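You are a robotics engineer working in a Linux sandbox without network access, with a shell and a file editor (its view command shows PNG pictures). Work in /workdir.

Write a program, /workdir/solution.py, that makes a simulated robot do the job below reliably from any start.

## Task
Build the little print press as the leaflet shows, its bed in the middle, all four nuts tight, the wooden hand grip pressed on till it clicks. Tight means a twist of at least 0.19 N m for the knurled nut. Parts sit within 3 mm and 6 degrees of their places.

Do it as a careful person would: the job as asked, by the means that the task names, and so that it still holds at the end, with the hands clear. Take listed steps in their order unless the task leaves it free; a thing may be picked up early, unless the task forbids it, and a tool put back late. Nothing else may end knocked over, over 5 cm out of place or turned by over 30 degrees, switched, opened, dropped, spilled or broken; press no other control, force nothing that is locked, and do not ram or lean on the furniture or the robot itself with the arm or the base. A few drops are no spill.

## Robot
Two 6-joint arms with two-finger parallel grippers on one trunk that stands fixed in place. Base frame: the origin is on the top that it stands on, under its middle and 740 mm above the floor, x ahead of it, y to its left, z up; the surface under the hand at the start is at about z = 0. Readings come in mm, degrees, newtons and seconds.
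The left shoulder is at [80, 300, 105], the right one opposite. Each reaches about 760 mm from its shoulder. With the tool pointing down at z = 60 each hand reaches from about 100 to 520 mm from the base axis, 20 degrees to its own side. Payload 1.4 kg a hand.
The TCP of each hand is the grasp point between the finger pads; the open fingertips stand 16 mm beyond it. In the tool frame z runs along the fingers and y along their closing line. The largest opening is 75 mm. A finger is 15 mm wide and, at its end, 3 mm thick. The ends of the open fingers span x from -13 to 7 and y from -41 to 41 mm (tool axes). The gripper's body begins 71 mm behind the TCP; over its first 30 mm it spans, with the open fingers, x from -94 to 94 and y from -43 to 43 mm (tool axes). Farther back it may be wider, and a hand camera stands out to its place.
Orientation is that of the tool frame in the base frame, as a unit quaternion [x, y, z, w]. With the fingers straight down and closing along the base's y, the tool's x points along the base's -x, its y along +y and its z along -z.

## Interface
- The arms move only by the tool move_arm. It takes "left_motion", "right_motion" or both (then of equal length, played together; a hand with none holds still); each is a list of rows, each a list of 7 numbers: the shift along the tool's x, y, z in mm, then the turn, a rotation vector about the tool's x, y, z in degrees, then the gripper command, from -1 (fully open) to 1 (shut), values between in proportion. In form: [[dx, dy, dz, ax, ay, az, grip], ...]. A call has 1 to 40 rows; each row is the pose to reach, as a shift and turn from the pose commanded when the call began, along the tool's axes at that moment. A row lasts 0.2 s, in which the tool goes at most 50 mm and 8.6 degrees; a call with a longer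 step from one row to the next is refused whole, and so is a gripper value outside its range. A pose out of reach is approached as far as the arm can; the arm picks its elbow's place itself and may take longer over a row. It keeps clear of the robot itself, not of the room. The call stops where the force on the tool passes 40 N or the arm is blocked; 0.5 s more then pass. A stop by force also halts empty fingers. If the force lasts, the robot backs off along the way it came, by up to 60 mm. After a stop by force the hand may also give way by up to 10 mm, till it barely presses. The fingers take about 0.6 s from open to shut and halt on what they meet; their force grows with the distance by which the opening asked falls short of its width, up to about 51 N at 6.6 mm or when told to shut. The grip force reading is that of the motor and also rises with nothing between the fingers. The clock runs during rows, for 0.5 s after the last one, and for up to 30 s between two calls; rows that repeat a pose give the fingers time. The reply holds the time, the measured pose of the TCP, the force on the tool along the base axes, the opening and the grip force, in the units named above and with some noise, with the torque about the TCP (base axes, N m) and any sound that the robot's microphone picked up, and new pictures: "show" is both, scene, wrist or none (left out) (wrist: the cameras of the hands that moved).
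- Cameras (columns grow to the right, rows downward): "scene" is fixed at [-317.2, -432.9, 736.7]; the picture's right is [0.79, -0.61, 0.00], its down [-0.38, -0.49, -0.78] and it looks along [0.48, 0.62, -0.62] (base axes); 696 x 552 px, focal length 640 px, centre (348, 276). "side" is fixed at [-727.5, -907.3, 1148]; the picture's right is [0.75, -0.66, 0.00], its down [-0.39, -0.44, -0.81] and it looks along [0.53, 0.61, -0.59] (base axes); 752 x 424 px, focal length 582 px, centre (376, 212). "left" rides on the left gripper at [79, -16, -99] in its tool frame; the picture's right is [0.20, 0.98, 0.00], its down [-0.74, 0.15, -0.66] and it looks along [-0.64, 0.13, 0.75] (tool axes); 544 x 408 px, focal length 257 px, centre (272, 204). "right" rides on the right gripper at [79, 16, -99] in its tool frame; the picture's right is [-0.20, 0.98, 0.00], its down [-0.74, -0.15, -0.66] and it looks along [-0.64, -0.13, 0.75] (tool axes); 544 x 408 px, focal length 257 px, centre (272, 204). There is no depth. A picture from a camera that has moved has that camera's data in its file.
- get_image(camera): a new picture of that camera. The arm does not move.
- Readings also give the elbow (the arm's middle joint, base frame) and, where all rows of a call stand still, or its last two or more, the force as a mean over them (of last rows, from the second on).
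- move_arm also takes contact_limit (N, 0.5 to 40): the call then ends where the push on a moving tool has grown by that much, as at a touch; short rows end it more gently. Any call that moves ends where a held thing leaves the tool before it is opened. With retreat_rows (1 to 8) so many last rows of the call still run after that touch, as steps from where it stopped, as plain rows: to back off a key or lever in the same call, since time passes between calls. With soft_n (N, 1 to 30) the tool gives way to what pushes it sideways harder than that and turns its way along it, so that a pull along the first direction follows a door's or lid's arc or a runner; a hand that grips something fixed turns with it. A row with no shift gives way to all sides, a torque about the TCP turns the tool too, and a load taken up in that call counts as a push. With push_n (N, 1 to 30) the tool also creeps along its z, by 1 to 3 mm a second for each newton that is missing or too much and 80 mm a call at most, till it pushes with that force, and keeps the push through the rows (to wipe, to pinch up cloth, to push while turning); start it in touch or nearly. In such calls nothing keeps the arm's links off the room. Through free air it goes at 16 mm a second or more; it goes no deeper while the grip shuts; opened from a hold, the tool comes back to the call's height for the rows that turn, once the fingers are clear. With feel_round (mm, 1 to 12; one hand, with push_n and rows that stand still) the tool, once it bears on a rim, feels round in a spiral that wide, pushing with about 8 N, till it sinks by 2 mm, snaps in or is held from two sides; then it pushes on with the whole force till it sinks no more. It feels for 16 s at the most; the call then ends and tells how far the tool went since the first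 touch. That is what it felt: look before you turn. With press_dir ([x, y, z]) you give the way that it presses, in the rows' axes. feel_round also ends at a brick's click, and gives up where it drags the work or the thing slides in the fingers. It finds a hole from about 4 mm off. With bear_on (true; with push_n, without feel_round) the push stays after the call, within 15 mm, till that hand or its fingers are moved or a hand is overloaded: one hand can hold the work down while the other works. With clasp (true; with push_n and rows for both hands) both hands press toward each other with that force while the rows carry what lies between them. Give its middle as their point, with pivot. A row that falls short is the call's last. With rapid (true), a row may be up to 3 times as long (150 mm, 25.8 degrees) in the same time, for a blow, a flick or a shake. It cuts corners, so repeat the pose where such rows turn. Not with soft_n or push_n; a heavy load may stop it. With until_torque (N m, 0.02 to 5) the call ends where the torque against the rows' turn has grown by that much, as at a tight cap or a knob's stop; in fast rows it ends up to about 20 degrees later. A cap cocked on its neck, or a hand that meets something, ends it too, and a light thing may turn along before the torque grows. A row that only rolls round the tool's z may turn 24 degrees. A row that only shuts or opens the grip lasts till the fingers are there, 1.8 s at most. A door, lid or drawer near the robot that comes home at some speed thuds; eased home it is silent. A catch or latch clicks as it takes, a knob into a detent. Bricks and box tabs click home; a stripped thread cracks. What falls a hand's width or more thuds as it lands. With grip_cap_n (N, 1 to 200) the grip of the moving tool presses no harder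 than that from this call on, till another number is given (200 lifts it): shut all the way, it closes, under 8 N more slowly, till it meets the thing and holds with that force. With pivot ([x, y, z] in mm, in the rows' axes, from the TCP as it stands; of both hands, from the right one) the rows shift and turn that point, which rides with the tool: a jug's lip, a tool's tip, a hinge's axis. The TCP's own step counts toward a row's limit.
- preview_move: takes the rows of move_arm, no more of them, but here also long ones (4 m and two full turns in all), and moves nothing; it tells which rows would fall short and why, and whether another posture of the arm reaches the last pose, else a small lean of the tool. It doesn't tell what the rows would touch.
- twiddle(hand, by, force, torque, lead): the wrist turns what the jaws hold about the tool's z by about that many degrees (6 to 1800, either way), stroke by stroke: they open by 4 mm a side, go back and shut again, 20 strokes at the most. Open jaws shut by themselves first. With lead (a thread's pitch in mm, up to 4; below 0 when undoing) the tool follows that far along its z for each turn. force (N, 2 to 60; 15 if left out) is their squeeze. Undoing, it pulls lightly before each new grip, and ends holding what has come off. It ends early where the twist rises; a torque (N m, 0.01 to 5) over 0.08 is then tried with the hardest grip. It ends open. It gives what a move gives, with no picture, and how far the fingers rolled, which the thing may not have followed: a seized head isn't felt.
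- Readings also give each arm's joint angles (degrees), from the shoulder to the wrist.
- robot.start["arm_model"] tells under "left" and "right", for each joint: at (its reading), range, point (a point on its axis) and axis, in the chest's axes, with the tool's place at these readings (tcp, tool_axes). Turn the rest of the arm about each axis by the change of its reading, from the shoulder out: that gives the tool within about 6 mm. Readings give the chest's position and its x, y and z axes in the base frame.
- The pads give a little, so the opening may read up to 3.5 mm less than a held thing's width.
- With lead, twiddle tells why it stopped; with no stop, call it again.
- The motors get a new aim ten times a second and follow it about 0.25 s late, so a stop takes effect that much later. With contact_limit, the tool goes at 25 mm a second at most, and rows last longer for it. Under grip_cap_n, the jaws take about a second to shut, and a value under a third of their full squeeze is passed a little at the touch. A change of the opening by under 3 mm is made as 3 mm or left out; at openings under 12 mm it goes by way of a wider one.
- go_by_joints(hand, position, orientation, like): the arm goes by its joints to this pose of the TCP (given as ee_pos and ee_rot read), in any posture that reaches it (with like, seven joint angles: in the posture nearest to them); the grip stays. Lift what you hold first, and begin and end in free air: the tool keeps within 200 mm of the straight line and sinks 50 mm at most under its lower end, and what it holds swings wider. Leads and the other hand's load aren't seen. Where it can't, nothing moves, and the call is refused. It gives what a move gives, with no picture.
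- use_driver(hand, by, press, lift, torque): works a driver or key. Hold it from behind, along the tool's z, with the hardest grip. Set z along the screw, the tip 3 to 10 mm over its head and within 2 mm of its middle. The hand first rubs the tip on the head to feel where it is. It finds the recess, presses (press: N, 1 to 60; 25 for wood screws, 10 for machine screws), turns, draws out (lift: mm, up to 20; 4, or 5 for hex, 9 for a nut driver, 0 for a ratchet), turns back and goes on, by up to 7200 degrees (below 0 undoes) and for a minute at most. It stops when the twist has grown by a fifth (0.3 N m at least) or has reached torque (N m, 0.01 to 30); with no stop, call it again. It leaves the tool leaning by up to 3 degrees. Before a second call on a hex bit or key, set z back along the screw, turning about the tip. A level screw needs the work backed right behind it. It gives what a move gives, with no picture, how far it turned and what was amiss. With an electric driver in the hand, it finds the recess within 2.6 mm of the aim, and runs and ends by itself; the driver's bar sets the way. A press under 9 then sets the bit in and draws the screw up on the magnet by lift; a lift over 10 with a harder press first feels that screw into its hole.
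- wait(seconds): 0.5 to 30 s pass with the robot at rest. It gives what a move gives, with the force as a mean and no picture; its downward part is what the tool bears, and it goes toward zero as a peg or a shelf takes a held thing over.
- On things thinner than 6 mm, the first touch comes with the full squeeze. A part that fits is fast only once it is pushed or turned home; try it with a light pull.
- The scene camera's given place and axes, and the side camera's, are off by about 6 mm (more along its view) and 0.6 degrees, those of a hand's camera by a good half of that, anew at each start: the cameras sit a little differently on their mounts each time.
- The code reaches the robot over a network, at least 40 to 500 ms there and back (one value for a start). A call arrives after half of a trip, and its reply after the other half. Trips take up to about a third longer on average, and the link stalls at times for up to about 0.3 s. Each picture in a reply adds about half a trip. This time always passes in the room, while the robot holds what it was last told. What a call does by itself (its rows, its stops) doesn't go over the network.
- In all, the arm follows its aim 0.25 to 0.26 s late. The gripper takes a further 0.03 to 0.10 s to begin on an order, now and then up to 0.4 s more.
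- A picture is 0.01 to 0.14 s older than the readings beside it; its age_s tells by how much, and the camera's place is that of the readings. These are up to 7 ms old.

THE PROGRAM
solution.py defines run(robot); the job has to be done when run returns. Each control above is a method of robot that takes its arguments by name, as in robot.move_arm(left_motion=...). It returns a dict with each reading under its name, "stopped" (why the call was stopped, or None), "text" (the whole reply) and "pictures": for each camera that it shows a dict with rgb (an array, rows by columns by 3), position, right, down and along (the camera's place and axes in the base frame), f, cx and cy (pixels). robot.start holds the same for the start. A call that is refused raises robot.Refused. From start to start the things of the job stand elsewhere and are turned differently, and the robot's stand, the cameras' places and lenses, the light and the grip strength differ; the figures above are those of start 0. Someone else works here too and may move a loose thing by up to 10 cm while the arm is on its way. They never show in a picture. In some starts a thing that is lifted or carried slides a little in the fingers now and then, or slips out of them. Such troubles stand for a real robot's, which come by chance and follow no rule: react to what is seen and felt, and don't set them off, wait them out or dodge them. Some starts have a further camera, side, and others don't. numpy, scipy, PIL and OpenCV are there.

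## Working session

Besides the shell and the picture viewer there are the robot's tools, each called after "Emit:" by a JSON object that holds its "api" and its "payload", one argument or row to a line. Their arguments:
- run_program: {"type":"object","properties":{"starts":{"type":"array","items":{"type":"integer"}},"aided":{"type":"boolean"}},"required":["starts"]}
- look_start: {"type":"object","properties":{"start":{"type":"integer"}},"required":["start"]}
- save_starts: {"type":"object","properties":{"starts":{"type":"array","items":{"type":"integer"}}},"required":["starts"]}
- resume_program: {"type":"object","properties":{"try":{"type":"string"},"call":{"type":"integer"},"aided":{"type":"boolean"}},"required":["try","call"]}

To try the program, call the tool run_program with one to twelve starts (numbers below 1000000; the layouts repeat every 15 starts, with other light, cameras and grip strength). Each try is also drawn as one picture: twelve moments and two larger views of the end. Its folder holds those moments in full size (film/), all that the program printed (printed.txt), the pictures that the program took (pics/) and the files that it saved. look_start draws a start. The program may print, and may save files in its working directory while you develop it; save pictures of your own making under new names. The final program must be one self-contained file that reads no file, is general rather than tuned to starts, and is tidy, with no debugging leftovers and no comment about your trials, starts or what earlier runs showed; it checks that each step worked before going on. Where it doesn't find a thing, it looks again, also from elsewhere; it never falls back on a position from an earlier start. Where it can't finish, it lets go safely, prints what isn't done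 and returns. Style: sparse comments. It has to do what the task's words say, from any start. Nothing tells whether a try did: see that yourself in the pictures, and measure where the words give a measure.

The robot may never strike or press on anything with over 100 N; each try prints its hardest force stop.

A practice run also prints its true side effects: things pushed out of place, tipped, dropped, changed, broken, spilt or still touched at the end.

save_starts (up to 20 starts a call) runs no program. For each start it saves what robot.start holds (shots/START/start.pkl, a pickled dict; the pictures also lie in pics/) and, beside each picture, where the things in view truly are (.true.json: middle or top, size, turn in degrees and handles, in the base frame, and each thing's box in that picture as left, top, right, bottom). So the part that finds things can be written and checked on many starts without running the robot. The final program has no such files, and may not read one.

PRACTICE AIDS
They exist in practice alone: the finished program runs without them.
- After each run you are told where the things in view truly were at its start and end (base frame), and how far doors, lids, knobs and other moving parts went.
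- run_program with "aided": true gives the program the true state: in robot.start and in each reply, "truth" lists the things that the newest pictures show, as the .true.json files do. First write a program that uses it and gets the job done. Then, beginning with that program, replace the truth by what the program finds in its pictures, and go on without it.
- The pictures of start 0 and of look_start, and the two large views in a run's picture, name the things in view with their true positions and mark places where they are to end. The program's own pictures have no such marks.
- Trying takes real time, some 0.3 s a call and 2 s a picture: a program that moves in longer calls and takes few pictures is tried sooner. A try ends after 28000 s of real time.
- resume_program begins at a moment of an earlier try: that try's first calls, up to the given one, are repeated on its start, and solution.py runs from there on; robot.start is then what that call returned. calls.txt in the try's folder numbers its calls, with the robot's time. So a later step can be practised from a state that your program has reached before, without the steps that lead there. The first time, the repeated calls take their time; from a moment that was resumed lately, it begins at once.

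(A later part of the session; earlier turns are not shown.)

```bash
cd /workdir; cat src/f_scene.py src/g_plan.py
```

```text
# ---------------------------------------------------------------- knowing where things are

class Thing:
    """A thing on the table (no parent), on the base or in a hand; local is its pose there."""

    def __init__(self, kind, local):
        self.kind, self.local, self.parent = kind, local, None
        self.sure, self.done = True, False

    @property
    def at(self):
        return self.parent.at @ self.local if self.parent else self.local


def leaflet_pose(x, y, yaw):
    return flat(x, y, 0, yaw) @ turn(1, 30)


class Leaflet:
    """Finds the standing leaflet by letting every picture vote for its outline."""

    def __init__(self):
        places = itertools.product(range(390, 620, 10), range(-330, 331, 15), range(-24, 25, 4))
        self.poses = np.array([leaflet_pose(*place) for place in places], np.float32)
        self.votes = np.zeros(len(self.poses))
        rim = [((0, y, z), (0, 0, way)) for y in np.linspace(-190, 190, 9) for z, way in ((0, 1), (301, -1))]
        rim += [((0, side * 210, z), (0, -side, 0)) for z in np.linspace(25, 270, 6) for side in (1, -1)]
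        self.points = np.float32([[np.add(p, np.multiply(way, side * d)) for p, way in rim for d in (7, 16)] for side in (1, -1)])

    def vote(self, view, free):
        seen = np.float32(inv(view.camera)) @ self.poses
        paint = np.where(free, view.paint("paper"), np.nan).astype(np.float32)
        inside, outside = (cv2.remap(paint, np.float32(view.project(p @ seen[:, :3, :3].transpose(0, 2, 1) + seen[:, None, :3, 3])),
                                     None, cv2.INTER_NEAREST, borderValue=np.nan) for p in self.points)
        self.votes += np.nansum(inside - outside, 1)

    def obstacles(self):
        return [(LEAFLET, self.poses[self.votes.argmax()].astype(float))] if self.votes.max() > 12 else []


class Scene:
    """The things found so far, and one Kalman filter for the errors of both arms and the base's pose."""

    def __init__(self, robot):
        self.robot = robot
        self.state = np.zeros(2 * len(ARM_DOUBT) + 6)
        self.doubt = np.diag(np.r_[ARM_DOUBT, ARM_DOUBT, np.zeros(6)] ** 2)
        self.slots = {side: np.arange(len(ARM_DOUBT)) + i * len(ARM_DOUBT) for i, side in enumerate(("left", "right"))}
        self.arms = [Arm(robot, side, self.state[slot[0]:slot[-1] + 1]) for side, slot in self.slots.items()]
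        self.things, self.base, self.leaflet = [], None, Leaflet()
        self.trunk, self.stands = (trunk_shape([arm.foot for arm in self.arms]), np.eye(4)), {}

    def other(self, arm):
        return self.arms[arm is self.arms[0]]

    def of(self, kind):
        return [thing for thing in self.things if thing.kind is kind]

    def missing(self):
        return [kind for kind in (BASE,) + PARTS if sum(thing.sure for thing in self.of(kind)) < kind.count]

    def room(self, arm, skip=(), parked=False):
        other = self.other(arm)
        obstacles = [(thing.kind.shape, thing.at) for thing in self.things if thing not in skip and thing is not arm.load]
        obstacles += [(kind.stand, at) for kind, at in self.stands.items()] + [self.trunk]
        obstacles += self.leaflet.obstacles() + [(other.body(park_joints(other) if parked else other.q), np.eye(4))]
        # Beyond the things the table may end at a wall.
        return Room(arm, obstacles, max([415] + [thing.at[1, 3] + 125 for thing in self.things if thing.parent is None]))

    def cover(self, view, shape, at, margin):
        for centre, half in zip(shape.centres, shape.halves):
            view.cover(carry(inv(view.camera) @ at, centre + half * np.array(list(itertools.product((1, -1), repeat=3)))), margin)

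    def glance(self, picture):
        """Use a fixed camera's picture to find the leaflet."""
        view = View(picture)
        for arm in self.arms:
            self.cover(view, arm.body(arm.q), np.eye(4), 1)
        self.leaflet.vote(view, view.free > 0)

    def calibrate(self, arm):
        """Find the camera's true seat from the outline of the open fingers."""
        fingers, view = Thing(FINGERS, np.eye(4)), arm.picture()
        fingers.parent = arm
        note_view(view, arm)  #D
        return self.measure(arm, view, fingers, spread(0.12, 0.1), 0.62)

    def look(self, arm):
        view = arm.picture()
        keep = np.exp(-np.linalg.norm(arm.read_q - arm.last_seen) / 30 - 0.01)
        passing = self.slots[arm.side][PASSING]
        self.state[passing] *= keep
        self.doubt[passing] *= keep
        self.doubt[:, passing] *= keep
        self.doubt[passing, passing] += (1 - keep ** 2) * ARM_DOUBT[PASSING] ** 2
        arm.last_seen = arm.read_q
        view.camera = arm.at @ arm.mount
        arm.mask(view)
        self.cover(view, self.other(arm).body(self.other(arm).q), np.eye(4), 1)
        note_view(view, arm)  #D
        return view

    def slopes(self, arm, view, thing, at):
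        """How the filter's state moves a thing in the picture, in the thing's own axes."""
        slopes, slot = np.zeros((6, len(self.state))), self.slots[arm.side]
        from_camera = -adjoint(inv(at) @ view.camera)
        slopes[:, slot[16:]] = from_camera
        if thing is None or thing.parent is not arm:
            tool_slopes = jacobian(frames(arm.foot, arm.q)) @ arm.error_terms(arm.read_q)
            slopes[:, slot[:16]] = from_camera @ adjoint(inv(arm.mount)) @ tool_slopes
        if thing and self.base in (thing, thing.parent):
            slopes[:, -6:] = adjoint(inv(at) @ self.base.at)
        return slopes

    def occluders(self, view, thing):
        back = inv(view.camera)
        near = [t for t in self.things if t is not thing and t.sure and (thing is None or apart(t.at, thing.at)[0] < 200)]
        return [(t.kind.shape, back @ t.at) for t in near] + [(kind.stand, back @ at) for kind, at in self.stands.items()]

    def learn(self, arm, view, thing, fit, own):
        """Share out what a fit tells between the filter and the thing, whose own doubt is given."""
        ray, size = inv(fit.seen)[:3, 3], thing.kind.size
        far = np.linalg.norm(ray)
        slopes = self.slopes(arm, view, thing, thing.at)
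        noise = np.linalg.inv(fit.info + np.linalg.inv(spread(300, 300))) + spread(far / 1300, far / size / 8)
        noise[:3, :3] += np.outer(ray, ray) * (0.25 * far / view.f / size + 0.008 * thing.kind.rolls) ** 2
        surprise = log6(inv(thing.at) @ view.camera @ fit.seen)
        weights = np.linalg.inv(slopes @ self.doubt @ slopes.T + own + noise)
        strain = surprise @ weights @ surprise
        note("   learn", thing.kind.name, "d", surprise[:3], np.degrees(surprise[3:]), "strain %.1f" % strain)  #D
        if strain > 60:
            return False
        gain = self.doubt @ slopes.T @ weights
        self.state += gain @ surprise
        self.doubt -= gain @ slopes @ self.doubt
        self.doubt = (self.doubt + self.doubt.T) / 2
        thing.local = thing.local @ exp6(own @ weights @ surprise)
        if self.base:
            self.base.local = self.base.local @ exp6(self.state[-6:])
            self.state[-6:] = 0
        view.camera = arm.at @ arm.mount
        return True

    def floor(self, at):
        """The height of what a thing would lie on there."""
        below = [(kind.stand, place) for kind, place in self.stands.items()] + [(BASE.shape, t.at) for t in self.of(BASE) if t.sure]
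        tops = [shape.centres[0, 2] + shape.halves[0, 2] for shape, place in below
                if np.all(np.abs((inv(place) @ at)[:2, 3] - shape.centres[0, :2]) < shape.halves[0, :2])]
        return max(tops, default=0.0)

    def rests(self, view, kind, at):
        """Poses on the line of sight through this one at which the thing would be borne."""
        floor, eye = 0.0 if kind is BASE else self.floor(at), view.camera[:3, 3]
        levels = [floor + kind.height_over_floor(at)]
        if kind.perch and at[2, 2] > 0.9 and (floor > 0 or kind.home not in self.stands):
            levels.append(kind.perch)
        return [shift(*((at[:3, 3] - eye) * (level - at[2, 3]) / (at[2, 3] - eye[2]))) @ at for level in levels]

    def measure(self, arm, view, thing, own, least=0.55):
        """Fit a thing where it is expected. Tells whether it was there."""
        loose = thing.parent is None and thing is not self.base
        if thing is self.base:
            self.doubt[-6:, -6:] += own
            own = np.zeros((6, 6))
        slopes = self.slopes(arm, view, thing, thing.at)
        doubt = slopes @ self.doubt @ slopes.T + own + spread(0.4, 0.4)
        fits = [Fit(view, thing.kind.shape, inv(view.camera) @ at, doubt, self.occluders(view, thing))
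                for at in (self.rests(view, thing.kind, thing.at) if loose else [thing.at])]
        fit = max(fits, key=Fit.merit)
        note_fit("measure", thing.kind, fit)  #D
        if fit.quality < least or (loose and fit.colour < 0.15):
            return False
        if loose:
            thing.local = view.camera @ fit.guess
        return self.learn(arm, view, thing, fit, own)

    def in_view(self, view, thing):
        seen = inv(view.camera) @ thing.at
        if not 0 < seen[2, 3] < np.linalg.norm(seen[:3, 3]) < 250 + 2 * thing.kind.size:
            return False
        return Outline(view, thing.kind.shape, seen, self.occluders(view, thing)).share > (0.5 if thing is self.base else 0.8)

    def scan(self, arm, view, things):
        """Check these loose things if the picture shows them, then search it for what is missing."""
        for thing in sorted(things, key=lambda t: -t.kind.size):
            if thing.parent is None and self.in_view(view, thing):
                thing.sure = self.measure(arm, view, thing, lying_doubt(thing.kind, 2.5, 3))
        for kind in self.missing():
            self.search(arm, view, kind)

    def search(self, arm, view, kind):
        free = view.free.copy()
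        for shape, at in [(t.kind.shape, t.at) for t in self.things if t.sure] + self.leaflet.obstacles() + [self.trunk]:
            self.cover(view, shape, at, 1)
        mask, view.free = np.uint8(view.paint(kind.shape.colour) > 0.45) * view.free, free
        mask = cv2.morphologyEx(mask, cv2.MORPH_OPEN, np.ones((2, 2)))
        mask = cv2.morphologyEx(mask, cv2.MORPH_CLOSE, np.ones((13, 13) if kind is BASE else (3, 3)))
        count, labels, stats, _ = cv2.connectedComponentsWithStats(mask)
        for label in 1 + np.argsort(-stats[1:, cv2.CC_STAT_AREA])[:12]:
            if stats[label, cv2.CC_STAT_AREA] > 40 and kind in self.missing():
                fits = [self.fit_anew(arm, view, kind, at) for guess in guesses(view, kind, np.argwhere(labels == label)[:, ::-1])
                        for at in self.rests(view, kind, guess)]
                fit = max(fits, key=Fit.merit, default=None)
                if fit and fit.quality > 0.66 and fit.colour > 0.3 and fit.share > (0.5 if kind is BASE else 0.75):
                    self.adopt(arm, view, kind, fit)

    def fit_anew(self, arm, view, kind, at):
        slopes, ray = self.slopes(arm, view, None, at), (inv(at) @ view.camera)[:3, 3]
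        doubt, errors = spread(2 + kind.size / 25, (1, 1, 7)), slopes @ self.doubt @ slopes.T
        doubt[3:, 3:] += errors[3:, 3:]
        doubt[:3, :3] += np.outer(ray, ray) * (errors[2, 2] / ray[2] ** 2 + 0.01 ** 2)
        fit = Fit(view, kind.shape, inv(view.camera) @ at, doubt, self.occluders(view, None))
        note_fit("anew", kind, fit)  #D
        return fit

    def adopt(self, arm, view, kind, fit):
        """Take a new find for a thing that had gone astray, or else for one not seen before."""
        at = view.camera @ fit.seen
        thing = Thing(kind, flat(*at[:2, 3], (view.camera @ fit.guess)[2, 3], heading(at)))
        if any(t.sure and t.kind.shape.distance(carry(inv(t.at) @ thing.at, kind.core)).min() < -4 for t in self.things):
            return
        own = lying_doubt(kind, 30, 20)
        if kind is BASE:
            old, self.base = self.base, thing
            self.doubt[-6:], self.doubt[:, -6:] = 0, 0
            self.doubt[-6:, -6:], own = own, np.zeros((6, 6))
        if not self.learn(arm, view, thing, fit, own):
            self.base = old if kind is BASE else self.base
            return
        astray = min((t for t in self.of(kind) if not t.sure), key=lambda t: apart(t.at, thing.at)[0], default=None)
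        if astray:
            astray.local, astray.parent, astray.sure = thing.local, None, True
            self.base = astray if kind is BASE else self.base
        else:
            self.things.append(thing)
        if kind.stand and kind not in self.stands and abs(thing.at[2, 3] - kind.perch) < 3:
            self.stands[kind] = flat(*thing.at[:2, 3], 0, heading(thing.at))
        note("found", kind.name, thing.at[:3, 3], heading(thing.at), "again" if astray else "")  #D


def lying_doubt(kind, mm, degrees):
    return spread((mm, mm, 0.8 if kind.perch else 0.2), (0.2, 0.2, degrees))


def held_doubt(thing, mm):
    """A held thing can slide and turn between the pads, but hardly out of their plane."""
    pads = adjoint(inv(thing.local) @ shift(z=8))
    return pads @ spread((mm, 0.25, mm), (0.5, 1.3 * mm, 0.5)) @ pads.T


def guesses(view, kind, pixels):
    """Poses at which a thing of this kind would make a patch like this one."""
    level, patch = kind.perch or kind.height_over_floor(np.eye(4)), np.cov(pixels.T) + 0.3 * np.eye(2)
    middle = view.on_level(pixels.mean(0), level + kind.core[:, 2].mean())
    if np.linalg.norm(middle - view.camera[:3, 3]) > 300 + 2 * kind.size:
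        return []
    options = []
    for yaw in (0,) if kind is NUT else range(0, 180, 6):
        at = flat(*middle[:2], level, yaw)
        model = np.cov(view.project(carry(inv(view.camera) @ at, kind.core)).T)
        ratios = np.log(np.linalg.eigvals(np.linalg.solve(model, patch)).real)
        options.append((np.hypot(ratios.mean(), 1.5 * np.ptp(ratios)), yaw, at))
    options.sort(key=lambda option: option[0])
    best = options[:1]
    if kind in (BASE, WHEEL):
        for option in options:
            if all(abs(wrap(option[1] - yaw, 180)) > 20 for _, yaw, _ in best) and len(best) < (6 if kind is BASE else 2):
                best.append(option)
    flips = (0, 180) if kind in (BRASS, WHEEL) else (0,)
    return [at @ turn(2, flip) for _, _, at in best for flip in flips] if best[0][0] < 1.6 else []


def park_joints(arm):
    return np.array([8.0 * arm.sign, -25, 12, 78, 0, 0])


# ---------------------------------------------------------------- choosing grips and views

STANDOFF, LIFT, PLAY, CLAMP = 70.0, 36.0, 7.0, 58.0


def way_in(kind, seat):
    """The direction (base axes) from which a part comes to its seat, and from how far."""
    if kind is WHEEL:
        return seat[:3, 0], kind.entry + 22
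    return UP, POST_TOP + 17 - seat[2, 3] - kind.shape.bounds()[0][2]


class Reach:
    """The ways in which an arm can hold a part at one place; moves are the steps to and from it."""

    def __init__(self, arm, kind, at, room, moves, opening, grips):
        self.margin, grips = (0.3, grips) if grips else (1.3, [grip for _, grip in kind.grips])
        self.arm, self.kind, self.at, self.room, self.hand = arm, kind, at, room, hand_balls(arm.sign, opening)
        tools = at @ np.array([m for m, _ in kind.turns]) @ np.array(grips)[:, None]
        self.paths = np.stack([before @ tools @ after for before, after in moves], 2)
        spare = arm.leeway(self.paths).min(2)
        self.costs = np.where(spare > 2.3 * self.margin, np.maximum(0, 12 - spare) / 5 + [cost for _, cost in kind.turns], np.inf)
        self.bounds, self.checked = self.costs.min(1), {}

    def cost(self, g, t):
        if (g, t) not in self.checked:
            least = np.inf if np.isfinite(self.costs[g, t]) else 0
            for q in joints(self.arm.foot, self.paths[g, t]):
                if least > self.margin:
                    least = min(least, self.room.clearance(q, self.hand))
            self.checked[g, t] = self.costs[g, t] + max(0, 6 - least) / 2.5 if least > self.margin else np.inf
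        return self.checked[g, t]

    def possible(self):
        return any(np.isfinite(self.best(g)[0]) for g in np.flatnonzero(np.isfinite(self.bounds)))

    def best(self, g):
        """The cost of grip g here, and the part's turn that goes with it."""
        best = np.inf, None
        for t in np.argsort(self.costs[g]):
            if self.costs[g, t] < best[0] and self.cost(g, t) < best[0]:
                best = self.cost(g, t), self.kind.turns[t][0]
        self.bounds[g] = best[0]
        return best


def on_table(arm, kind, at, room, grips=None):
    same = np.eye(4)
    moves = [(same, shift(z=-d)) for d in (0, 18, 42, STANDOFF)] + [(shift(z=d), same) for d in (LIFT / 2, LIFT)]
    return Reach(arm, kind, at, room, moves, min(OPEN, kind.width + 2 * PLAY), grips)


def on_press(arm, kind, base, seat, room, grips=None):
    way, rise = way_in(kind, seat)
    moves = [(shift(*(base.at[:3, :3] @ way * d)), np.eye(4)) for d in np.linspace(0, rise, int(rise / 22) + 2)]
    reach = Reach(arm, kind, base.at @ seat, room, moves, kind.width + 7, grips)
    reach.seat = seat
    return reach


Move = collections.namedtuple("Move", "cost grip source take goal put")


def best_move(pairs, limit=np.inf):
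    """The cheapest way from a source to a goal, among these pairs of reaches."""
    best = None
    options = [(kind_cost + a.bounds[g] + b.bounds[g], i, g) for i, (a, b) in enumerate(pairs)
               for g, (kind_cost, _) in enumerate(a.kind.grips)]
    for bound, i, g in sorted(options):
        if bound >= limit:
            break
        (source, goal), (cost, grip) = pairs[i], pairs[i][0].kind.grips[g]
        put_cost, put = goal.best(g)
        if cost + put_cost + source.bounds[g] < limit:
            take_cost, take = source.best(g)
            if cost + put_cost + take_cost < limit:
                limit = cost + put_cost + take_cost
                best = Move(limit, grip, source, take, goal, put)
    return best


def free_places(scene, thing):
    """Poses on bare table, the roomiest ones near the middle first."""
    kind, room = thing.kind, scene.room(scene.arms[0], [thing], parked=True)
    middle = np.array([260, np.clip((scene.base.at[1, 3] + thing.at[1, 3]) / 4, -120, 120)])
    spots = sorted(itertools.product(range(100, 460, 30), range(-420, 421, 30)), key=lambda p: np.linalg.norm(p - middle))
    for x, y in spots:
        for yaw in (0,) if kind is NUT else RNG.permutation(np.arange(0, 360, 30))[:5]:
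            at = flat(x, y, kind.height_over_floor(np.eye(4)), yaw)
            if room.gap_to(placed(at, kind.hull[::3])) > 18 and room.gap_to(np.array([(x, y, 10, 20.0)])) > 10:
                yield at


def plan(scene, things, seats):
    """The next move for one of these things: to a seat if possible, else to a place that leads on to one."""
    kind = things[0].kind
    goals = {arm: [on_press(arm, kind, scene.base, seat, scene.room(arm, things, parked=True)) for seat in seats]
             for arm in scene.arms}
    rooms = {(arm, thing): scene.room(arm, [thing], parked=True) for arm in scene.arms for thing in things}
    sources = {key: on_table(key[0], kind, key[1].at, room) for key, room in rooms.items()}
    for (arm, thing), source in sources.items():
        source.thing = thing
    best = best_move([(source, goal) for source in sources.values() for goal in goals[source.arm]])
    limit = best.cost - 3 if best else np.inf
    givers = {key for key, source in sources.items() if source.possible()}
    takers = {arm: [goal for goal in goals[arm] if goal.possible()] for arm in scene.arms}
    for thing in things:
        arms = [arm for arm in scene.arms if (arm, thing) in givers]
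        for count, at in enumerate(free_places(scene, thing) if arms and any(takers.values()) else ()):
            if limit < 1.5 or count > (30 if best else 120):
                break
            there = [on_table(arm, kind, at, rooms[arm, thing]) for arm in scene.arms if arm in arms or takers[arm]]
            onward = best_move([(reach, goal) for reach in there for goal in takers[reach.arm]], limit)
            first = onward and best_move([(sources[r.arm, thing], r) for r in there if r.arm in arms], limit - onward.cost)
            if first:
                best, limit = first, first.cost + onward.cost - 0.3
    return best


def longest_stroke(scene, nut, near):
    """An arm and its tool poses, from the nut's centre, for the longest clockwise turn of a nut on its post."""
    options, centre = [], shift(*nut.at[:3, 3])
    for arm in scene.arms:
        room, hand = scene.room(arm, [nut], parked=True), hand_balls(arm.sign, NUT.width + 14)
        bearing = np.degrees(np.arctan2(*(centre[:3, 3] - arm.foot)[1::-1]))
        for cost, grip in NUT.grips:
            tools = np.array([turn(2, bearing + yaw) @ grip for yaw in range(110, -111, -10)])
            spare = np.minimum(*(arm.leeway(centre @ shift(z=z) @ tools) for z in (-8, 10)))
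            good = [s > 4 and room.clearance(joints(arm.foot, centre @ shift(z=-5) @ tool), hand) > 1.5 for s, tool in zip(spare, tools)]
            runs, count = ndimage.label(good)
            for run in range(1, count + 1):
                steps = np.flatnonzero(runs == run)
                extra = max(0, len(steps) - 17) // 2
                steps = steps[extra:len(steps) - extra]
                options.append((len(steps) - 1.5 * cost + (arm is near), arm, tools[steps]))
    _, arm, tools = max(options, key=lambda option: option[0], default=(0, None, ()))
    if len(tools) < 3:
        raise Trouble("no way to turn the nut")
    return arm, tools


def clamps(scene, wheel, seat):
    """Arms and tool poses, from the wheel's seat, that have the yoke and the wheel between the fingers."""
    options, frame = [], scene.base.at @ seat
    for arm in scene.arms:
        room, hand = scene.room(arm, parked=True), hand_balls(arm.sign, CLAMP)
        for side, pitch, lean, depth in itertools.product((1, -1), range(-15, 61, 15), (0, 8, 16), (6, 10, 14, 17)):
            attitude = turn(1, lean) @ pointing(90 * side, pitch)
            tip = carry(pointing(90 * side, pitch), (-1, 0, -depth)) + (13, 0, 0)
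            tool = shift(*(tip - carry(attitude, (1, 20 * np.sign(attitude[0, 1]), 16)))) @ attitude
            path = [frame @ tool @ shift(z=-d) for d in (0, 15, 40)]
            if arm.leeway(np.array(path)).min() > 4:
                spare = min(room.clearance(q, hand) for q in joints(arm.foot, np.array(path)))
                if spare > 1:
                    options.append((depth / 4 + lean / 8 + max(0, 3 - spare) + abs(pitch - 10) / 40, arm, tool))
    return [option[1:] for option in sorted(options, key=lambda option: option[0])]


class Survey:
    """Chooses postures that show the parts of the table that have not been seen lately."""

    def __init__(self, scene):
        self.scene = scene
        cells = np.array([(x, y, 8.0) for x in range(-90, 640, 30) for y in range(-750, 840, 30)])
        reach = np.min([np.linalg.norm((cells - arm.foot)[:, :2], axis=1) for arm in scene.arms], 0)
        self.cells = cells[(reach > 70) & (reach < 560) & (np.hypot(cells[:, 0], cells[:, 1]) > 75)]
        self.wanted, self.postures = np.ones(len(self.cells)), {}
        for arm in scene.arms:
            qs = RNG.uniform((-85, -40, -25, 40, -40, -105), (85, 20, 60, 82, 40, 105), (2500, 6))
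            tools = np.array([frames(arm.foot, q)[-1] for q in qs])
            keep = (tools[:, 2, 3] > 165) & (tools[:, 2, 3] < 290) & (tools[:, 2, 2] < -0.75)
            self.postures[arm] = qs[keep], tools[keep]

    @staticmethod
    def shown(cameras, points, far):
        """Whether points lie in the clear upper part of a hand camera's picture."""
        p = (points - cameras[..., None, :3, 3]) @ cameras[..., :3, :3]
        depth = np.maximum(p[..., 2], 1)
        return (np.abs(p[..., 0]) < 0.85 * depth) & (p[..., 1] > -0.62 * depth) & (p[..., 1] < -0.2 * depth) \
            & (np.linalg.norm(p, axis=-1) < far)

    def views(self, points, weights, far, arms):
        """Postures that show these points, the best first."""
        options = []
        for arm in arms:
            qs, tools = self.postures[arm]
            gains = self.shown(tools @ arm.mount, points, far) @ weights
            scores = gains * RNG.uniform(0.9, 1, len(qs)) / (1 + np.abs(qs - arm.q).max(1) / 400)
            options += [(scores[i], arm, qs[i]) for i in np.argsort(-scores)[:150] if gains[i] > 0]
        rooms = {arm: self.scene.room(arm, parked=True) for arm in arms}
        for _, arm, q in sorted(options, key=lambda option: -option[0]):
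            if rooms[arm].clearance(q, arm.hand(OPEN)) > 18:
                yield arm, q

    def next_view(self):
        things = self.scene.things
        known = np.array([t.at[:3, 3] for t in things if t.sure] or [(280, 0, 0)])
        weights = np.exp(-(np.linalg.norm(self.cells - np.median(known, 0), axis=1) / 480) ** 2)
        for thing in things:
            if not thing.sure:
                weights += 8 * np.exp(-(np.linalg.norm(self.cells - thing.at[:3, 3], axis=1) / 110) ** 2)
        for shape, at in self.scene.leaflet.obstacles():
            weights *= shape.distance(carry(inv(at), self.cells)) > 0
        return next(self.views(self.cells, weights * self.wanted, 350, self.scene.arms), None)

    def mark(self, view):
        shown = self.shown(view.camera, self.cells, 360)
        clear = view.shows(carry(inv(view.camera), self.cells))
        self.wanted[shown] *= np.where(clear[shown], 0.12, 0.5)
```

```bash
cd /workdir; cat src/h_job.py; cat solution.py dev/exp.py dev/seed.py dev/dbg.py dev/build.sh
```

```text
# ---------------------------------------------------------------- the job

class Job:
    def __init__(self, robot):
        self.robot, self.scene = robot, Scene(robot)
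        self.survey = Survey(self.scene)
        self.seats = {kind: list(kind.seats) for kind in PARTS}

    # -- getting about

    def travel(self, arm, goal):
        """Take the arm to these joint angles on a clear way, with the other arm parked."""
        other = self.scene.other(arm)
        if np.abs(other.q - park_joints(other)).max() > 8:
            self.drive(other, park_joints(other))
        self.drive(arm, goal)

    def drive(self, arm, goal):
        for _ in range(3):
            stops = self.scene.room(arm).route(arm.q, goal, arm.hand(max(arm.gap, arm.opening)))
            if stops is None:
                raise Trouble("no clear way for the arm")
            if arm.follow(stops):
                return
            self.check_hold(arm)
            arm.line(shift(z=15) @ arm.at)
        raise Trouble("the arm was stopped on its way")

    def check_hold(self, arm):
        if arm.load and not -5 < arm.gap - arm.load.kind.width < 4:
            thing, arm.load = arm.load, None
            thing.local, thing.parent, thing.sure = flat(*thing.at[:2, 3], thing.kind.height_over_floor(np.eye(4)), heading(thing.at)), None, False
            self.survey.wanted[:] = 1
            raise Trouble(f"the {thing.kind.name} is not in the hand")

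    def start(self):
        for name, picture in self.robot.start["pictures"].items():
            if name not in ("left", "right"):
                self.scene.glance(picture)
        for arm in self.scene.arms:
            if not self.scene.calibrate(arm):
                arm.follow([arm.q, park_joints(arm)])
                self.scene.calibrate(arm)
            if np.abs(arm.q - park_joints(arm)).max() > 8:
                arm.follow([arm.q, park_joints(arm)])
        self.explore(lambda: not self.scene.missing(), 16)

    def explore(self, enough, limit):
        scene = self.scene
        for _ in range(limit):
            choice = None if enough() else self.survey.next_view()
            if choice is None:
                break
            arm, q = choice
            arm.opening = OPEN
            self.travel(arm, q)
            view = scene.look(arm)
            scene.leaflet.vote(view, view.free > 0)
            scene.scan(arm, view, scene.things)
            self.survey.mark(view)

    # -- picking and placing

    def pick(self, move):
        """Take the thing as planned. Tells False where it has to be planned anew."""
        scene, arm, thing, kind = self.scene, move.source.arm, move.source.thing, move.source.kind
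        planned = thing.at
        arm.opening = OPEN
        self.travel(arm, joints(arm.foot, planned @ move.take @ move.grip @ shift(z=-STANDOFF)))
        view = scene.look(arm)
        thing.sure = scene.measure(arm, view, thing, lying_doubt(kind, 4, 4))
        scene.scan(arm, view, [t for t in scene.things if t is not thing and apart(t.at, planned)[0] < 110 + t.kind.size / 2])
        if not thing.sure or apart(thing.at, planned)[0] > 15:
            self.survey.wanted[:] = 1
            return False
        reach = on_table(arm, kind, thing.at, scene.room(arm, [thing]), [move.grip])
        turns = [apart(thing.at @ m, planned @ move.take)[1] for m, _ in kind.turns]
        if min(turns) > 15 or not np.isfinite(reach.cost(0, np.argmin(turns))):
            return False
        thing.local = thing.local @ kind.turns[np.argmin(turns)][0]
        tool = thing.at @ move.grip
        arm.opening = min(OPEN, kind.width + 2 * PLAY)
        arm.line(tool @ shift(z=-30))
        arm.settle(tool @ shift(z=-30), 1.5, tool[:3, 2], tries=2)
        if not arm.line(tool, 8, contact_limit=8):
            short = -(inv(tool) @ arm.at)[2, 3]
            if short > 7:
                arm.line(tool @ shift(z=-STANDOFF))
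                raise Trouble(f"the fingers met something on the way to the {kind.name}")
            tool = tool @ shift(z=-short - 1.5)
        arm.settle(tool, 0.8, tool[:3, 0], tries=2)
        arm.fingers(0)
        note("grip", kind.name, "gap", arm.gap, "off", log6(inv(tool) @ arm.at)[:3])  #D
        if not -5 < arm.gap - kind.width < 4:
            arm.fingers(min(OPEN, kind.width + 2 * PLAY))
            arm.line(tool @ shift(z=-STANDOFF))
            raise Trouble(f"the fingers missed the {kind.name}")
        held = inv(arm.at) @ thing.at
        thing.local, thing.parent, arm.load = shift(held[0, 3], 0, held[2, 3]) @ pose(move.grip[:3, :3].T), arm, thing
        arm.line(shift(z=LIFT) @ arm.at, 8)
        self.check_hold(arm)
        return True

    def find_base(self, arm, view):
        scene = self.scene
        if not any(scene.measure(arm, view, scene.base, lying_doubt(BASE, *d), 0.45) for d in ((0.3, 0.15), (8, 4))):
            raise Trouble("the base is not where it was")

    def sight(self, arm, base=True):
        """Measure the held thing, and the base with it."""
        scene, thing = self.scene, arm.load
        view = scene.look(arm)
        self.check_hold(arm)
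        if base:
            self.find_base(arm, view)
        if not any(scene.measure(arm, view, thing, held_doubt(thing, mm), 0.48) for mm in (2, 7)):
            raise Trouble(f"the {thing.kind.name} cannot be made out in the hand")

    def let_go(self, arm, parent):
        thing, arm.load = arm.load, None
        thing.local, thing.parent = inv(parent.at) @ thing.at if parent else thing.at, parent
        arm.fingers(min(OPEN, thing.kind.width + 7))
        return thing

    def put_down(self, arm, at):
        thing = arm.load
        self.travel(arm, joints(arm.foot, shift(z=LIFT) @ at @ inv(thing.local)))
        self.sight(arm, base=False)
        tool = at @ inv(thing.local)
        arm.line(shift(z=8) @ tool)
        arm.settle(shift(z=8) @ tool, 2, tries=1)
        arm.line(shift(z=-4) @ tool, 2, contact_limit=4, free=False)
        self.let_go(arm, None)
        thing.local = flat(*thing.at[:2, 3], at[2, 3], heading(thing.at))
        arm.fingers(min(OPEN, thing.kind.width + 2 * PLAY))
        arm.line(arm.at @ shift(z=-STANDOFF))

    def offset(self, thing, seat):
        """How far a part's ends are from their places at most, as last seen."""
        ends = [(side * thing.kind.span, 0, 0) for side in (1, -1)]
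        return np.abs(carry(inv(self.scene.base.at @ seat) @ thing.at, ends) - ends).max(0)

    def insert(self, arm, seat, goal=0.0, slack=None):
        """Bring the held part onto its guides and along them, till it is that far from its seat."""
        base, thing, kind = self.scene.base, arm.load, arm.load.kind
        way, rise = way_in(kind, seat)

        def tool(distance, nudge=np.eye(4)):
            return base.at @ shift(*(way * distance)) @ seat @ nudge @ inv(thing.local)

        def distance():
            return (inv(base.at) @ thing.at - seat)[:3, 3] @ way

        self.travel(arm, joints(arm.foot, tool(rise)))
        self.sight(arm)
        if not np.isfinite(on_press(arm, kind, base, seat, self.scene.room(arm), [inv(thing.local)]).cost(0, 0)):
            note("grip no longer fits", thing.local[:3, 3])  #D
        if rise > kind.entry + 25:
            arm.settle(tool(rise), 2, tries=2)
        for attempt in range(24):
            u, v, yaw = RNG.uniform(-1, 1, 3) * min(2.2, 0.35 * attempt)
            nudge = shift(0, u, v) if kind is WHEEL else flat(u, 0.8 * v, 0, yaw)
            arm.line(tool(kind.entry + 5), 8)
            self.sight(arm)
            ends = carry(thing.local, [(side * kind.span, 0, 0) for side in (1, -1)])
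            miss = arm.settle(tool(kind.entry + 2.5, nudge), 0.65, base.at[:3, :3] @ way, ends)
            first = max(goal - 1.5, kind.entry - 7)
            arm.line(tool(first, nudge), 2, contact_limit=5, free=False)
            note("peck", kind.name, "miss", miss, "dist", distance(), "aim", first, arm.force)  #D
            self.check_hold(arm)
            if distance() < first + 3:
                for _ in range(3):
                    if distance() > goal + 8:
                        arm.line(tool(goal + 5), 5, contact_limit=8, free=False)
                if goal - 0.5 < distance() < goal + 8:
                    arm.line(tool(goal - 1.5), 2, contact_limit=4, free=False)
                self.sight(arm)
                note("down", kind.name, distance(), self.offset(thing, seat), arm.force)  #D
                # A part that is well within its guides slides the last bit by itself.
                limits = np.where(np.abs(way) > 0.5, slack or np.clip(kind.entry / 2.5, 2.2, 8), 2.5)
                if np.all(self.offset(thing, shift(*(way * goal)) @ seat) < limits):
                    return
        raise Trouble(f"the {kind.name} does not go onto its guides")

    def seat(self, arm, seat):
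        scene, kind = self.scene, arm.load.kind
        self.insert(arm, seat)
        thing = self.let_go(arm, scene.base)
        thing.local = seat
        arm.line(shift(z=way_in(kind, seat)[1]) @ arm.at, 10)
        self.inspect(arm, thing, seat)

    def screw_on(self, arm, seat):
        self.insert(arm, seat, THREAD, 3)
        nut = self.let_go(arm, self.scene.base)
        nut.local = shift(z=THREAD) @ seat
        arm.line(shift(z=25) @ arm.at)
        self.fasten(nut, seat, arm)

    def fasten(self, nut, seat, near):
        """Run a nut down with a light grip that slips when it seats, then tighten it."""
        scene, wide, squeeze = self.scene, NUT.width + 12, 1.6
        arm, tools = longest_stroke(scene, nut, near)
        angle = 10 * (len(tools) - 1)
        note("stroke", arm.side, angle, np.degrees(np.arccos(-tools[0][2, 2])))  #D

        def at(tool, z=0.0):
            return shift(*nut.at[:3, 3] + z * UP) @ tool

        def sweep(opening, poses, free):
            arm.opening = opening
            reads = [arm.as_read(joints(arm.foot, tool)) for tool in poses]
            arm.play([arm.sent] + reads[:-1:2] + reads[-1:], 45, 22, free, rapid=True)

        def height():
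            view = scene.look(arm)
            self.find_base(arm, view)
            if not scene.measure(arm, view, nut, spread((0.1, 0.1, 2), 0.1), 0.4):
                raise Trouble("the nut is not on its post")
            return nut.local[2, 3] - seat[2, 3]

        arm.opening = wide
        self.travel(arm, joints(arm.foot, at(tools[0], 18)))
        left = height()
        arm.line(at(tools[0]))
        arm.settle(at(tools[0]), 1, tries=2)
        for _ in range(16):
            before, seated = left, left < 0.3
            for _ in range(0 if seated else int(np.ceil(400 / angle))):
                sweep(NUT.width - squeeze, [at(tool, -1.2 * i / len(tools)) for i, tool in enumerate(tools)], False)
                seated = arm.moment[2] > 0.17
                note("S", arm.gap, arm.force, arm.moment)  #D
                nut.local = shift(z=-LEAD * angle / 360 * (not seated)) @ nut.local
                sweep(wide, [at(tool) for tool in tools[::-1]], True)
                if seated:
                    break
            left = height()
            note("left", left, seated)  #D
            if (seated or left < 0.3) and self.tighten(arm, at(tools[0]), nut, angle):
                arm.line(shift(z=25) @ arm.at)
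                if height() > 2.5:
                    raise Trouble("a nut is stuck on its thread")
                nut.local = seat
                return
            squeeze = min(4.0, squeeze + 0.5 * (before - left < 0.4))
        raise Trouble("a nut does not run down")

    def tighten(self, arm, tool, nut, limit):
        """Turn a nut in small steps with a full grip. Tells whether it came tight within the limit."""
        arm.settle(tool, 1, tries=2)
        idle = max(0.0, arm.moment[2])
        arm.fingers(0)
        centre, start, angle, twists = shift(*carry(arm.read @ inv(arm.at), nut.at[:3, 3])), arm.sent, 0.0, [0.0]
        while angle < limit and np.mean(twists[-2:]) < TIGHT:
            angle += np.clip((TIGHT - twists[-1]) / 0.03, 2.5, 12)
            arm.play([centre @ turn(2, -angle) @ inv(centre) @ start], free=False)
            twists.append(arm.moment[2] - idle)
        note("T", idle, angle, np.array(twists))  #D
        # Let the wrist unwind before the fingers open.
        arm.play([centre @ turn(2, 2.5 - angle) @ inv(centre) @ start], free=False)
        arm.fingers(NUT.width + 12)
        if angle >= limit:
            arm.line(tool, 20, 8)
        return np.mean(twists[-2:]) >= TIGHT

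    def press_on(self, arm, seat):
        scene = self.scene
        self.insert(arm, seat, 1.5, 3.5)
        wheel = self.let_go(arm, scene.base)
        wheel.local = shift(x=1.5 * seat[0, 0]) @ seat
        arm.line(arm.at @ shift(z=-50))
        self.clamp(wheel, flat(*seat[:3, 3], heading(seat)))

    def clamp(self, wheel, seat):
        """Squeeze the wheel home against the yoke, so that the loose base is not pushed."""
        scene = self.scene
        for arm, grip in clamps(scene, wheel, seat)[:4]:
            def tool(distance):
                return scene.base.at @ seat @ grip @ shift(z=-distance)

            arm.opening = CLAMP
            self.travel(arm, joints(arm.foot, tool(40)))
            self.find_base(arm, scene.look(arm))
            arm.settle(tool(25), 1, tries=2)
            arm.line(tool(0), 4, contact_limit=6)
            arm.settle(tool(0), 0.8, tries=3)
            arm.heard = ""
            for force in (12, 30, 200):
                arm.fingers(0, grip_cap_n=force)
                note("squeeze", force, arm.gap)  #D
            arm.fingers(CLAMP)
            arm.line(tool(50))
            view = scene.look(arm)
            self.find_base(arm, view)
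            seen = scene.measure(arm, view, wheel, spread((2, 0.3, 0.3), 1), 0.4)
            left = (inv(seat) @ wheel.local)[0, 3]
            note("wheel", seen, left)  #D
            if "snap" in arm.heard or "click" in arm.heard:
                return
        raise Trouble("the hand grip does not click home")

    def inspect(self, arm, thing, seat):
        scene = self.scene
        arm.fingers(OPEN)
        view = scene.look(arm)
        scene.measure(arm, view, scene.base, lying_doubt(BASE, 0.5, 0.3), 0.45)
        found = scene.measure(arm, view, thing, spread(1.5, 1))
        note("inspect", thing.kind.name, found, log6(inv(seat) @ thing.local)[:3], np.degrees(log6(inv(seat) @ thing.local)[3:]))  #D
        thing.local = seat

    def fit_one(self, kind):
        scene = self.scene

        def loose():
            return [thing for thing in scene.of(kind) if thing.sure and not thing.done]

        self.explore(lambda: loose() and scene.base and scene.base.sure, 14)
        if not loose() or not scene.base:
            raise Trouble(f"no {kind.name if scene.base else BASE.name} found")
        move = plan(scene, loose(), self.seats[kind])
        if move is None:
            raise Trouble(f"no way to take the {kind.name} to its place")
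        arm, thing = move.source.arm, move.source.thing
        note("PLAN", kind.name, arm.side, "cost", move.cost, "from", thing.at[:3, 3], "to", move.goal.at[:3, 3], "grip", move.grip[:3, 3], np.degrees(np.arccos(-move.grip[2, 2])) * np.sign(-move.grip[2, 0]), hasattr(move.goal, "seat"))  #D
        if not self.pick(move):
            return
        if not hasattr(move.goal, "seat"):
            return self.put_down(arm, move.goal.at @ move.put)
        {NUT: self.screw_on, WHEEL: self.press_on}.get(kind, self.seat)(arm, move.goal.seat @ move.put)
        thing.done = True
        self.seats[kind] = [seat for seat in self.seats[kind] if seat is not move.goal.seat]

    def build(self, kinds=PARTS):
        for kind in kinds:
            for attempt in range(6 + 5 * kind.count):
                if sum(thing.done for thing in self.scene.of(kind)) == kind.count:
                    break
                note_state(self)  #D
                try:
                    self.fit_one(kind)
                except Trouble as trouble:
                    note("TROUBLE", trouble)  #D
                    if any(arm.load for arm in self.scene.arms) or "no way" in str(trouble):
                        raise
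            else:
                raise Trouble(f"the {kind.name} could not be fitted")
import sys; sys.path[:0]=['/workdir','/workdir/dev']
import traceback, dbg, seed, exp
from sol import *
def run(robot):
    spy=dbg.Spy(robot)
    try:
        if robot.start['clock']>1: exp.resumed(dbg.load_state(open('/workdir/dev/resume.txt').read().strip(),spy))
        else: exp.fresh(spy)
    except Exception:
        dbg.note(traceback.format_exc()); print(traceback.format_exc()[-100:])
    finally: spy.save()
import dbg,seed
from dbg import note
from sol import *
def fresh(spy):
    job=Job(spy); job.scene.missing=lambda: [BASE]+list(PARTS) if False else Scene.missing(job.scene) or [NUT]; job.start()
    for t in job.scene.things: dbg.note('THING',t.kind.name,t.at[:3,3],heading(t.at),t.sure)
import os,re,dbg
from sol import *
from truth import truth
NAME={'press base':BASE,'short bearing block':SHORT,'tall bearing block':TALL,'yoke':YOKE,'plain steel roller':STEEL,'brass drive roller':BRASS,'white guide roller':GUIDE,'press bed':BED,'lino block':LINO,'knurled nut':NUT}
def start_no(): return int(re.search(r'start(\d+)',os.getcwd()).group(1))
def true_things(s):
    out=[]
    for t in truth(s%15):
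        k=NAME[t['name']]; x,y,z=t['centre']; yaw=t['yaw']+(0 if k is BASE else 90)
        if k in(STEEL,BRASS,GUIDE): yaw=-90
        else: z=t['foot_top_z'][0]
        if k is BASE: z=0
        if k is BRASS: y+=9.5; br=(x,y)
        out.append(Thing(k,flat(x,y,z,yaw)))
    out.append(Thing(WHEEL,flat(br[0]-44,br[1]-160,35,-90)))
    return out
def fill(sc):
    for t in true_things(start_no()):
        if not any(apart(t.at,o.at)[0]<(25 if t.kind in(NUT,GUIDE) else 45) for o in sc.of(t.kind)) and len(sc.of(t.kind))<t.kind.count:
            t.local=shift(*(sc.base.at[:2,3]-[b for b in true_things(start_no()) if b.kind is BASE][0].at[:2,3]))@t.local
            sc.things.append(t); dbg.note('SEEDED',t.kind.name,t.at[:3,3])
            if t.kind.stand: sc.stands[t.kind]=flat(*t.at[:2,3],0,heading(t.at))
def purge(sc):
    T=true_things(start_no())
    for t in list(sc.things):
        if t.kind is not NUT and not any(o.kind is t.kind and apart(t.at,o.at)[0]<35 and abs(t.at[2,3]-o.at[2,3])<4 for o in T):
            sc.things.remove(t); sc.stands.pop(t.kind,None); dbg.note('PURGED',t.kind.name,t.at[:3,3])
import numpy as np, cv2, os, time, pickle
np.set_printoptions(precision=2,suppress=True,linewidth=200)
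class G: f=None; n=0; view=None; img=None; quiet=False; calls=0; clock=0; save=True; t0=time.time(); fits=[]; views={}
def fmt(a):
    if isinstance(a,(float,np.floating)): return '%.2f'%a
    return str(a)
def note(*a):
    if G.quiet: return
    if G.f is None: G.f=open('out.txt','w')
    G.f.write('[%d %.0f] '%(G.calls,G.clock)+' '.join(fmt(x) for x in a)+'\n'); G.f.flush()
def flush():
    if G.img is not None and G.save:
        os.makedirs('views',exist_ok=True); cv2.imwrite('views/%03d.jpg'%G.n,G.img[::-1,::-1],[1,92]); G.img=None
def note_view(view,arm):
    flush(); G.n+=1; G.view=view; G.views[G.n]=dict(camera=view.camera.copy(),free=np.packbits(view.free),tool=arm.at,side=arm.side,gap=arm.gap,call=len(G.spy.L)-1)
    im=(255*(view.rgb[:,:,::-1]/255.)**.8).astype('u1'); G.img=cv2.resize(im,None,fx=2,fy=2,interpolation=cv2.INTER_CUBIC)
    note('view',G.n,arm.side,'tcp',arm.at[:3,3],'gap',arm.gap,'q',arm.read_q.round())
def note_fit(tag,kind,fit):
    import sol
    at=fit.view.camera@fit.seen
    G.fits.append((tag,kind.name,fit.quality,fit.colour,fit.share,at)); keep_fit(tag,kind,fit)
    note('  ',tag,kind.name,'q %.2f c %.2f s %.2f'%(fit.quality,fit.colour,fit.share),at[:3,3].round(1),'yaw %.1f'%sol.heading(at),'far %.0f'%np.linalg.norm(fit.seen[:3,3]))
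    if G.img is not None and (tag!='anew' or fit.quality>.55):
        col=(0,255,0) if fit.quality>.62 else (255,0,255)
        for q in sol.Outline(fit.view,fit.shape,fit.seen,fit.others).uv: cv2.circle(G.img,tuple(np.int32(np.round(((q+.5)*2-.5)*16))),9,col,-1,cv2.LINE_AA,4)
class Spy:
    def __init__(s,robot): G.spy=s; s.r=robot; s.start=robot.start; s.Refused=robot.Refused; s.L=[('start',{},robot.start)]
    def __getattr__(s,name):
        def call(**k):
            r=getattr(s.r,name)(**k); G.calls+=1; G.clock=r.get('clock',G.clock); s.L.append((name,k,r))
            snd=[l for l in r['text'].split('\n') if 'sound' in l or 'hear' in l or 'microphone' in l]
            if snd: note('SOUND',snd)
            return r
        return call
    def save(s): flush(); pickle.dump(s.L,open('log.pkl','wb')); pickle.dump((G.views,G.kept),open('fits.pkl','wb'))
def keep_fit(tag,kind,fit): G.kept.append((G.n,tag,kind.name,fit.quality,fit.seen,fit.view.camera.copy()))
G.kept=[]
def _consts():
    import sol
    return {k.name:k for k in (sol.BASE,sol.FINGERS)+sol.PARTS}
def note_state(job):
    if G.quiet: return
    C=_consts(); ids={id(v):k for k,v in C.items()}; ids[id(job.robot)]='robot'
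    class P(pickle.Pickler):
        def persistent_id(s,o): return ids.get(id(o))
    os.makedirs('states',exist_ok=True); lf=job.scene.leaflet; poses,lf.poses=lf.poses,None
    P(open('states/%d.pkl'%G.calls,'wb')).dump(job); lf.poses=poses
def load_state(path,robot):
    import sol
    C=_consts(); C['robot']=robot
    class U(pickle.Unpickler):
        def persistent_load(s,k): return C[k]
    job=U(open(path,'rb')).load(); sc=job.scene; sc.leaflet.poses=sol.Leaflet().poses
    for a in sc.arms: slot=sc.slots[a.side]; a.errors=sc.state[slot[0]:slot[-1]+1]
    G.calls=int(os.path.basename(path)[:-4]); return job
cd /workdir; cat src/*.py > sol.py; printf '\nfrom dbg import note, note_view, note_fit, note_state\n' >> sol.py
cat src/*.py | grep -v '#D$' > final.py
```

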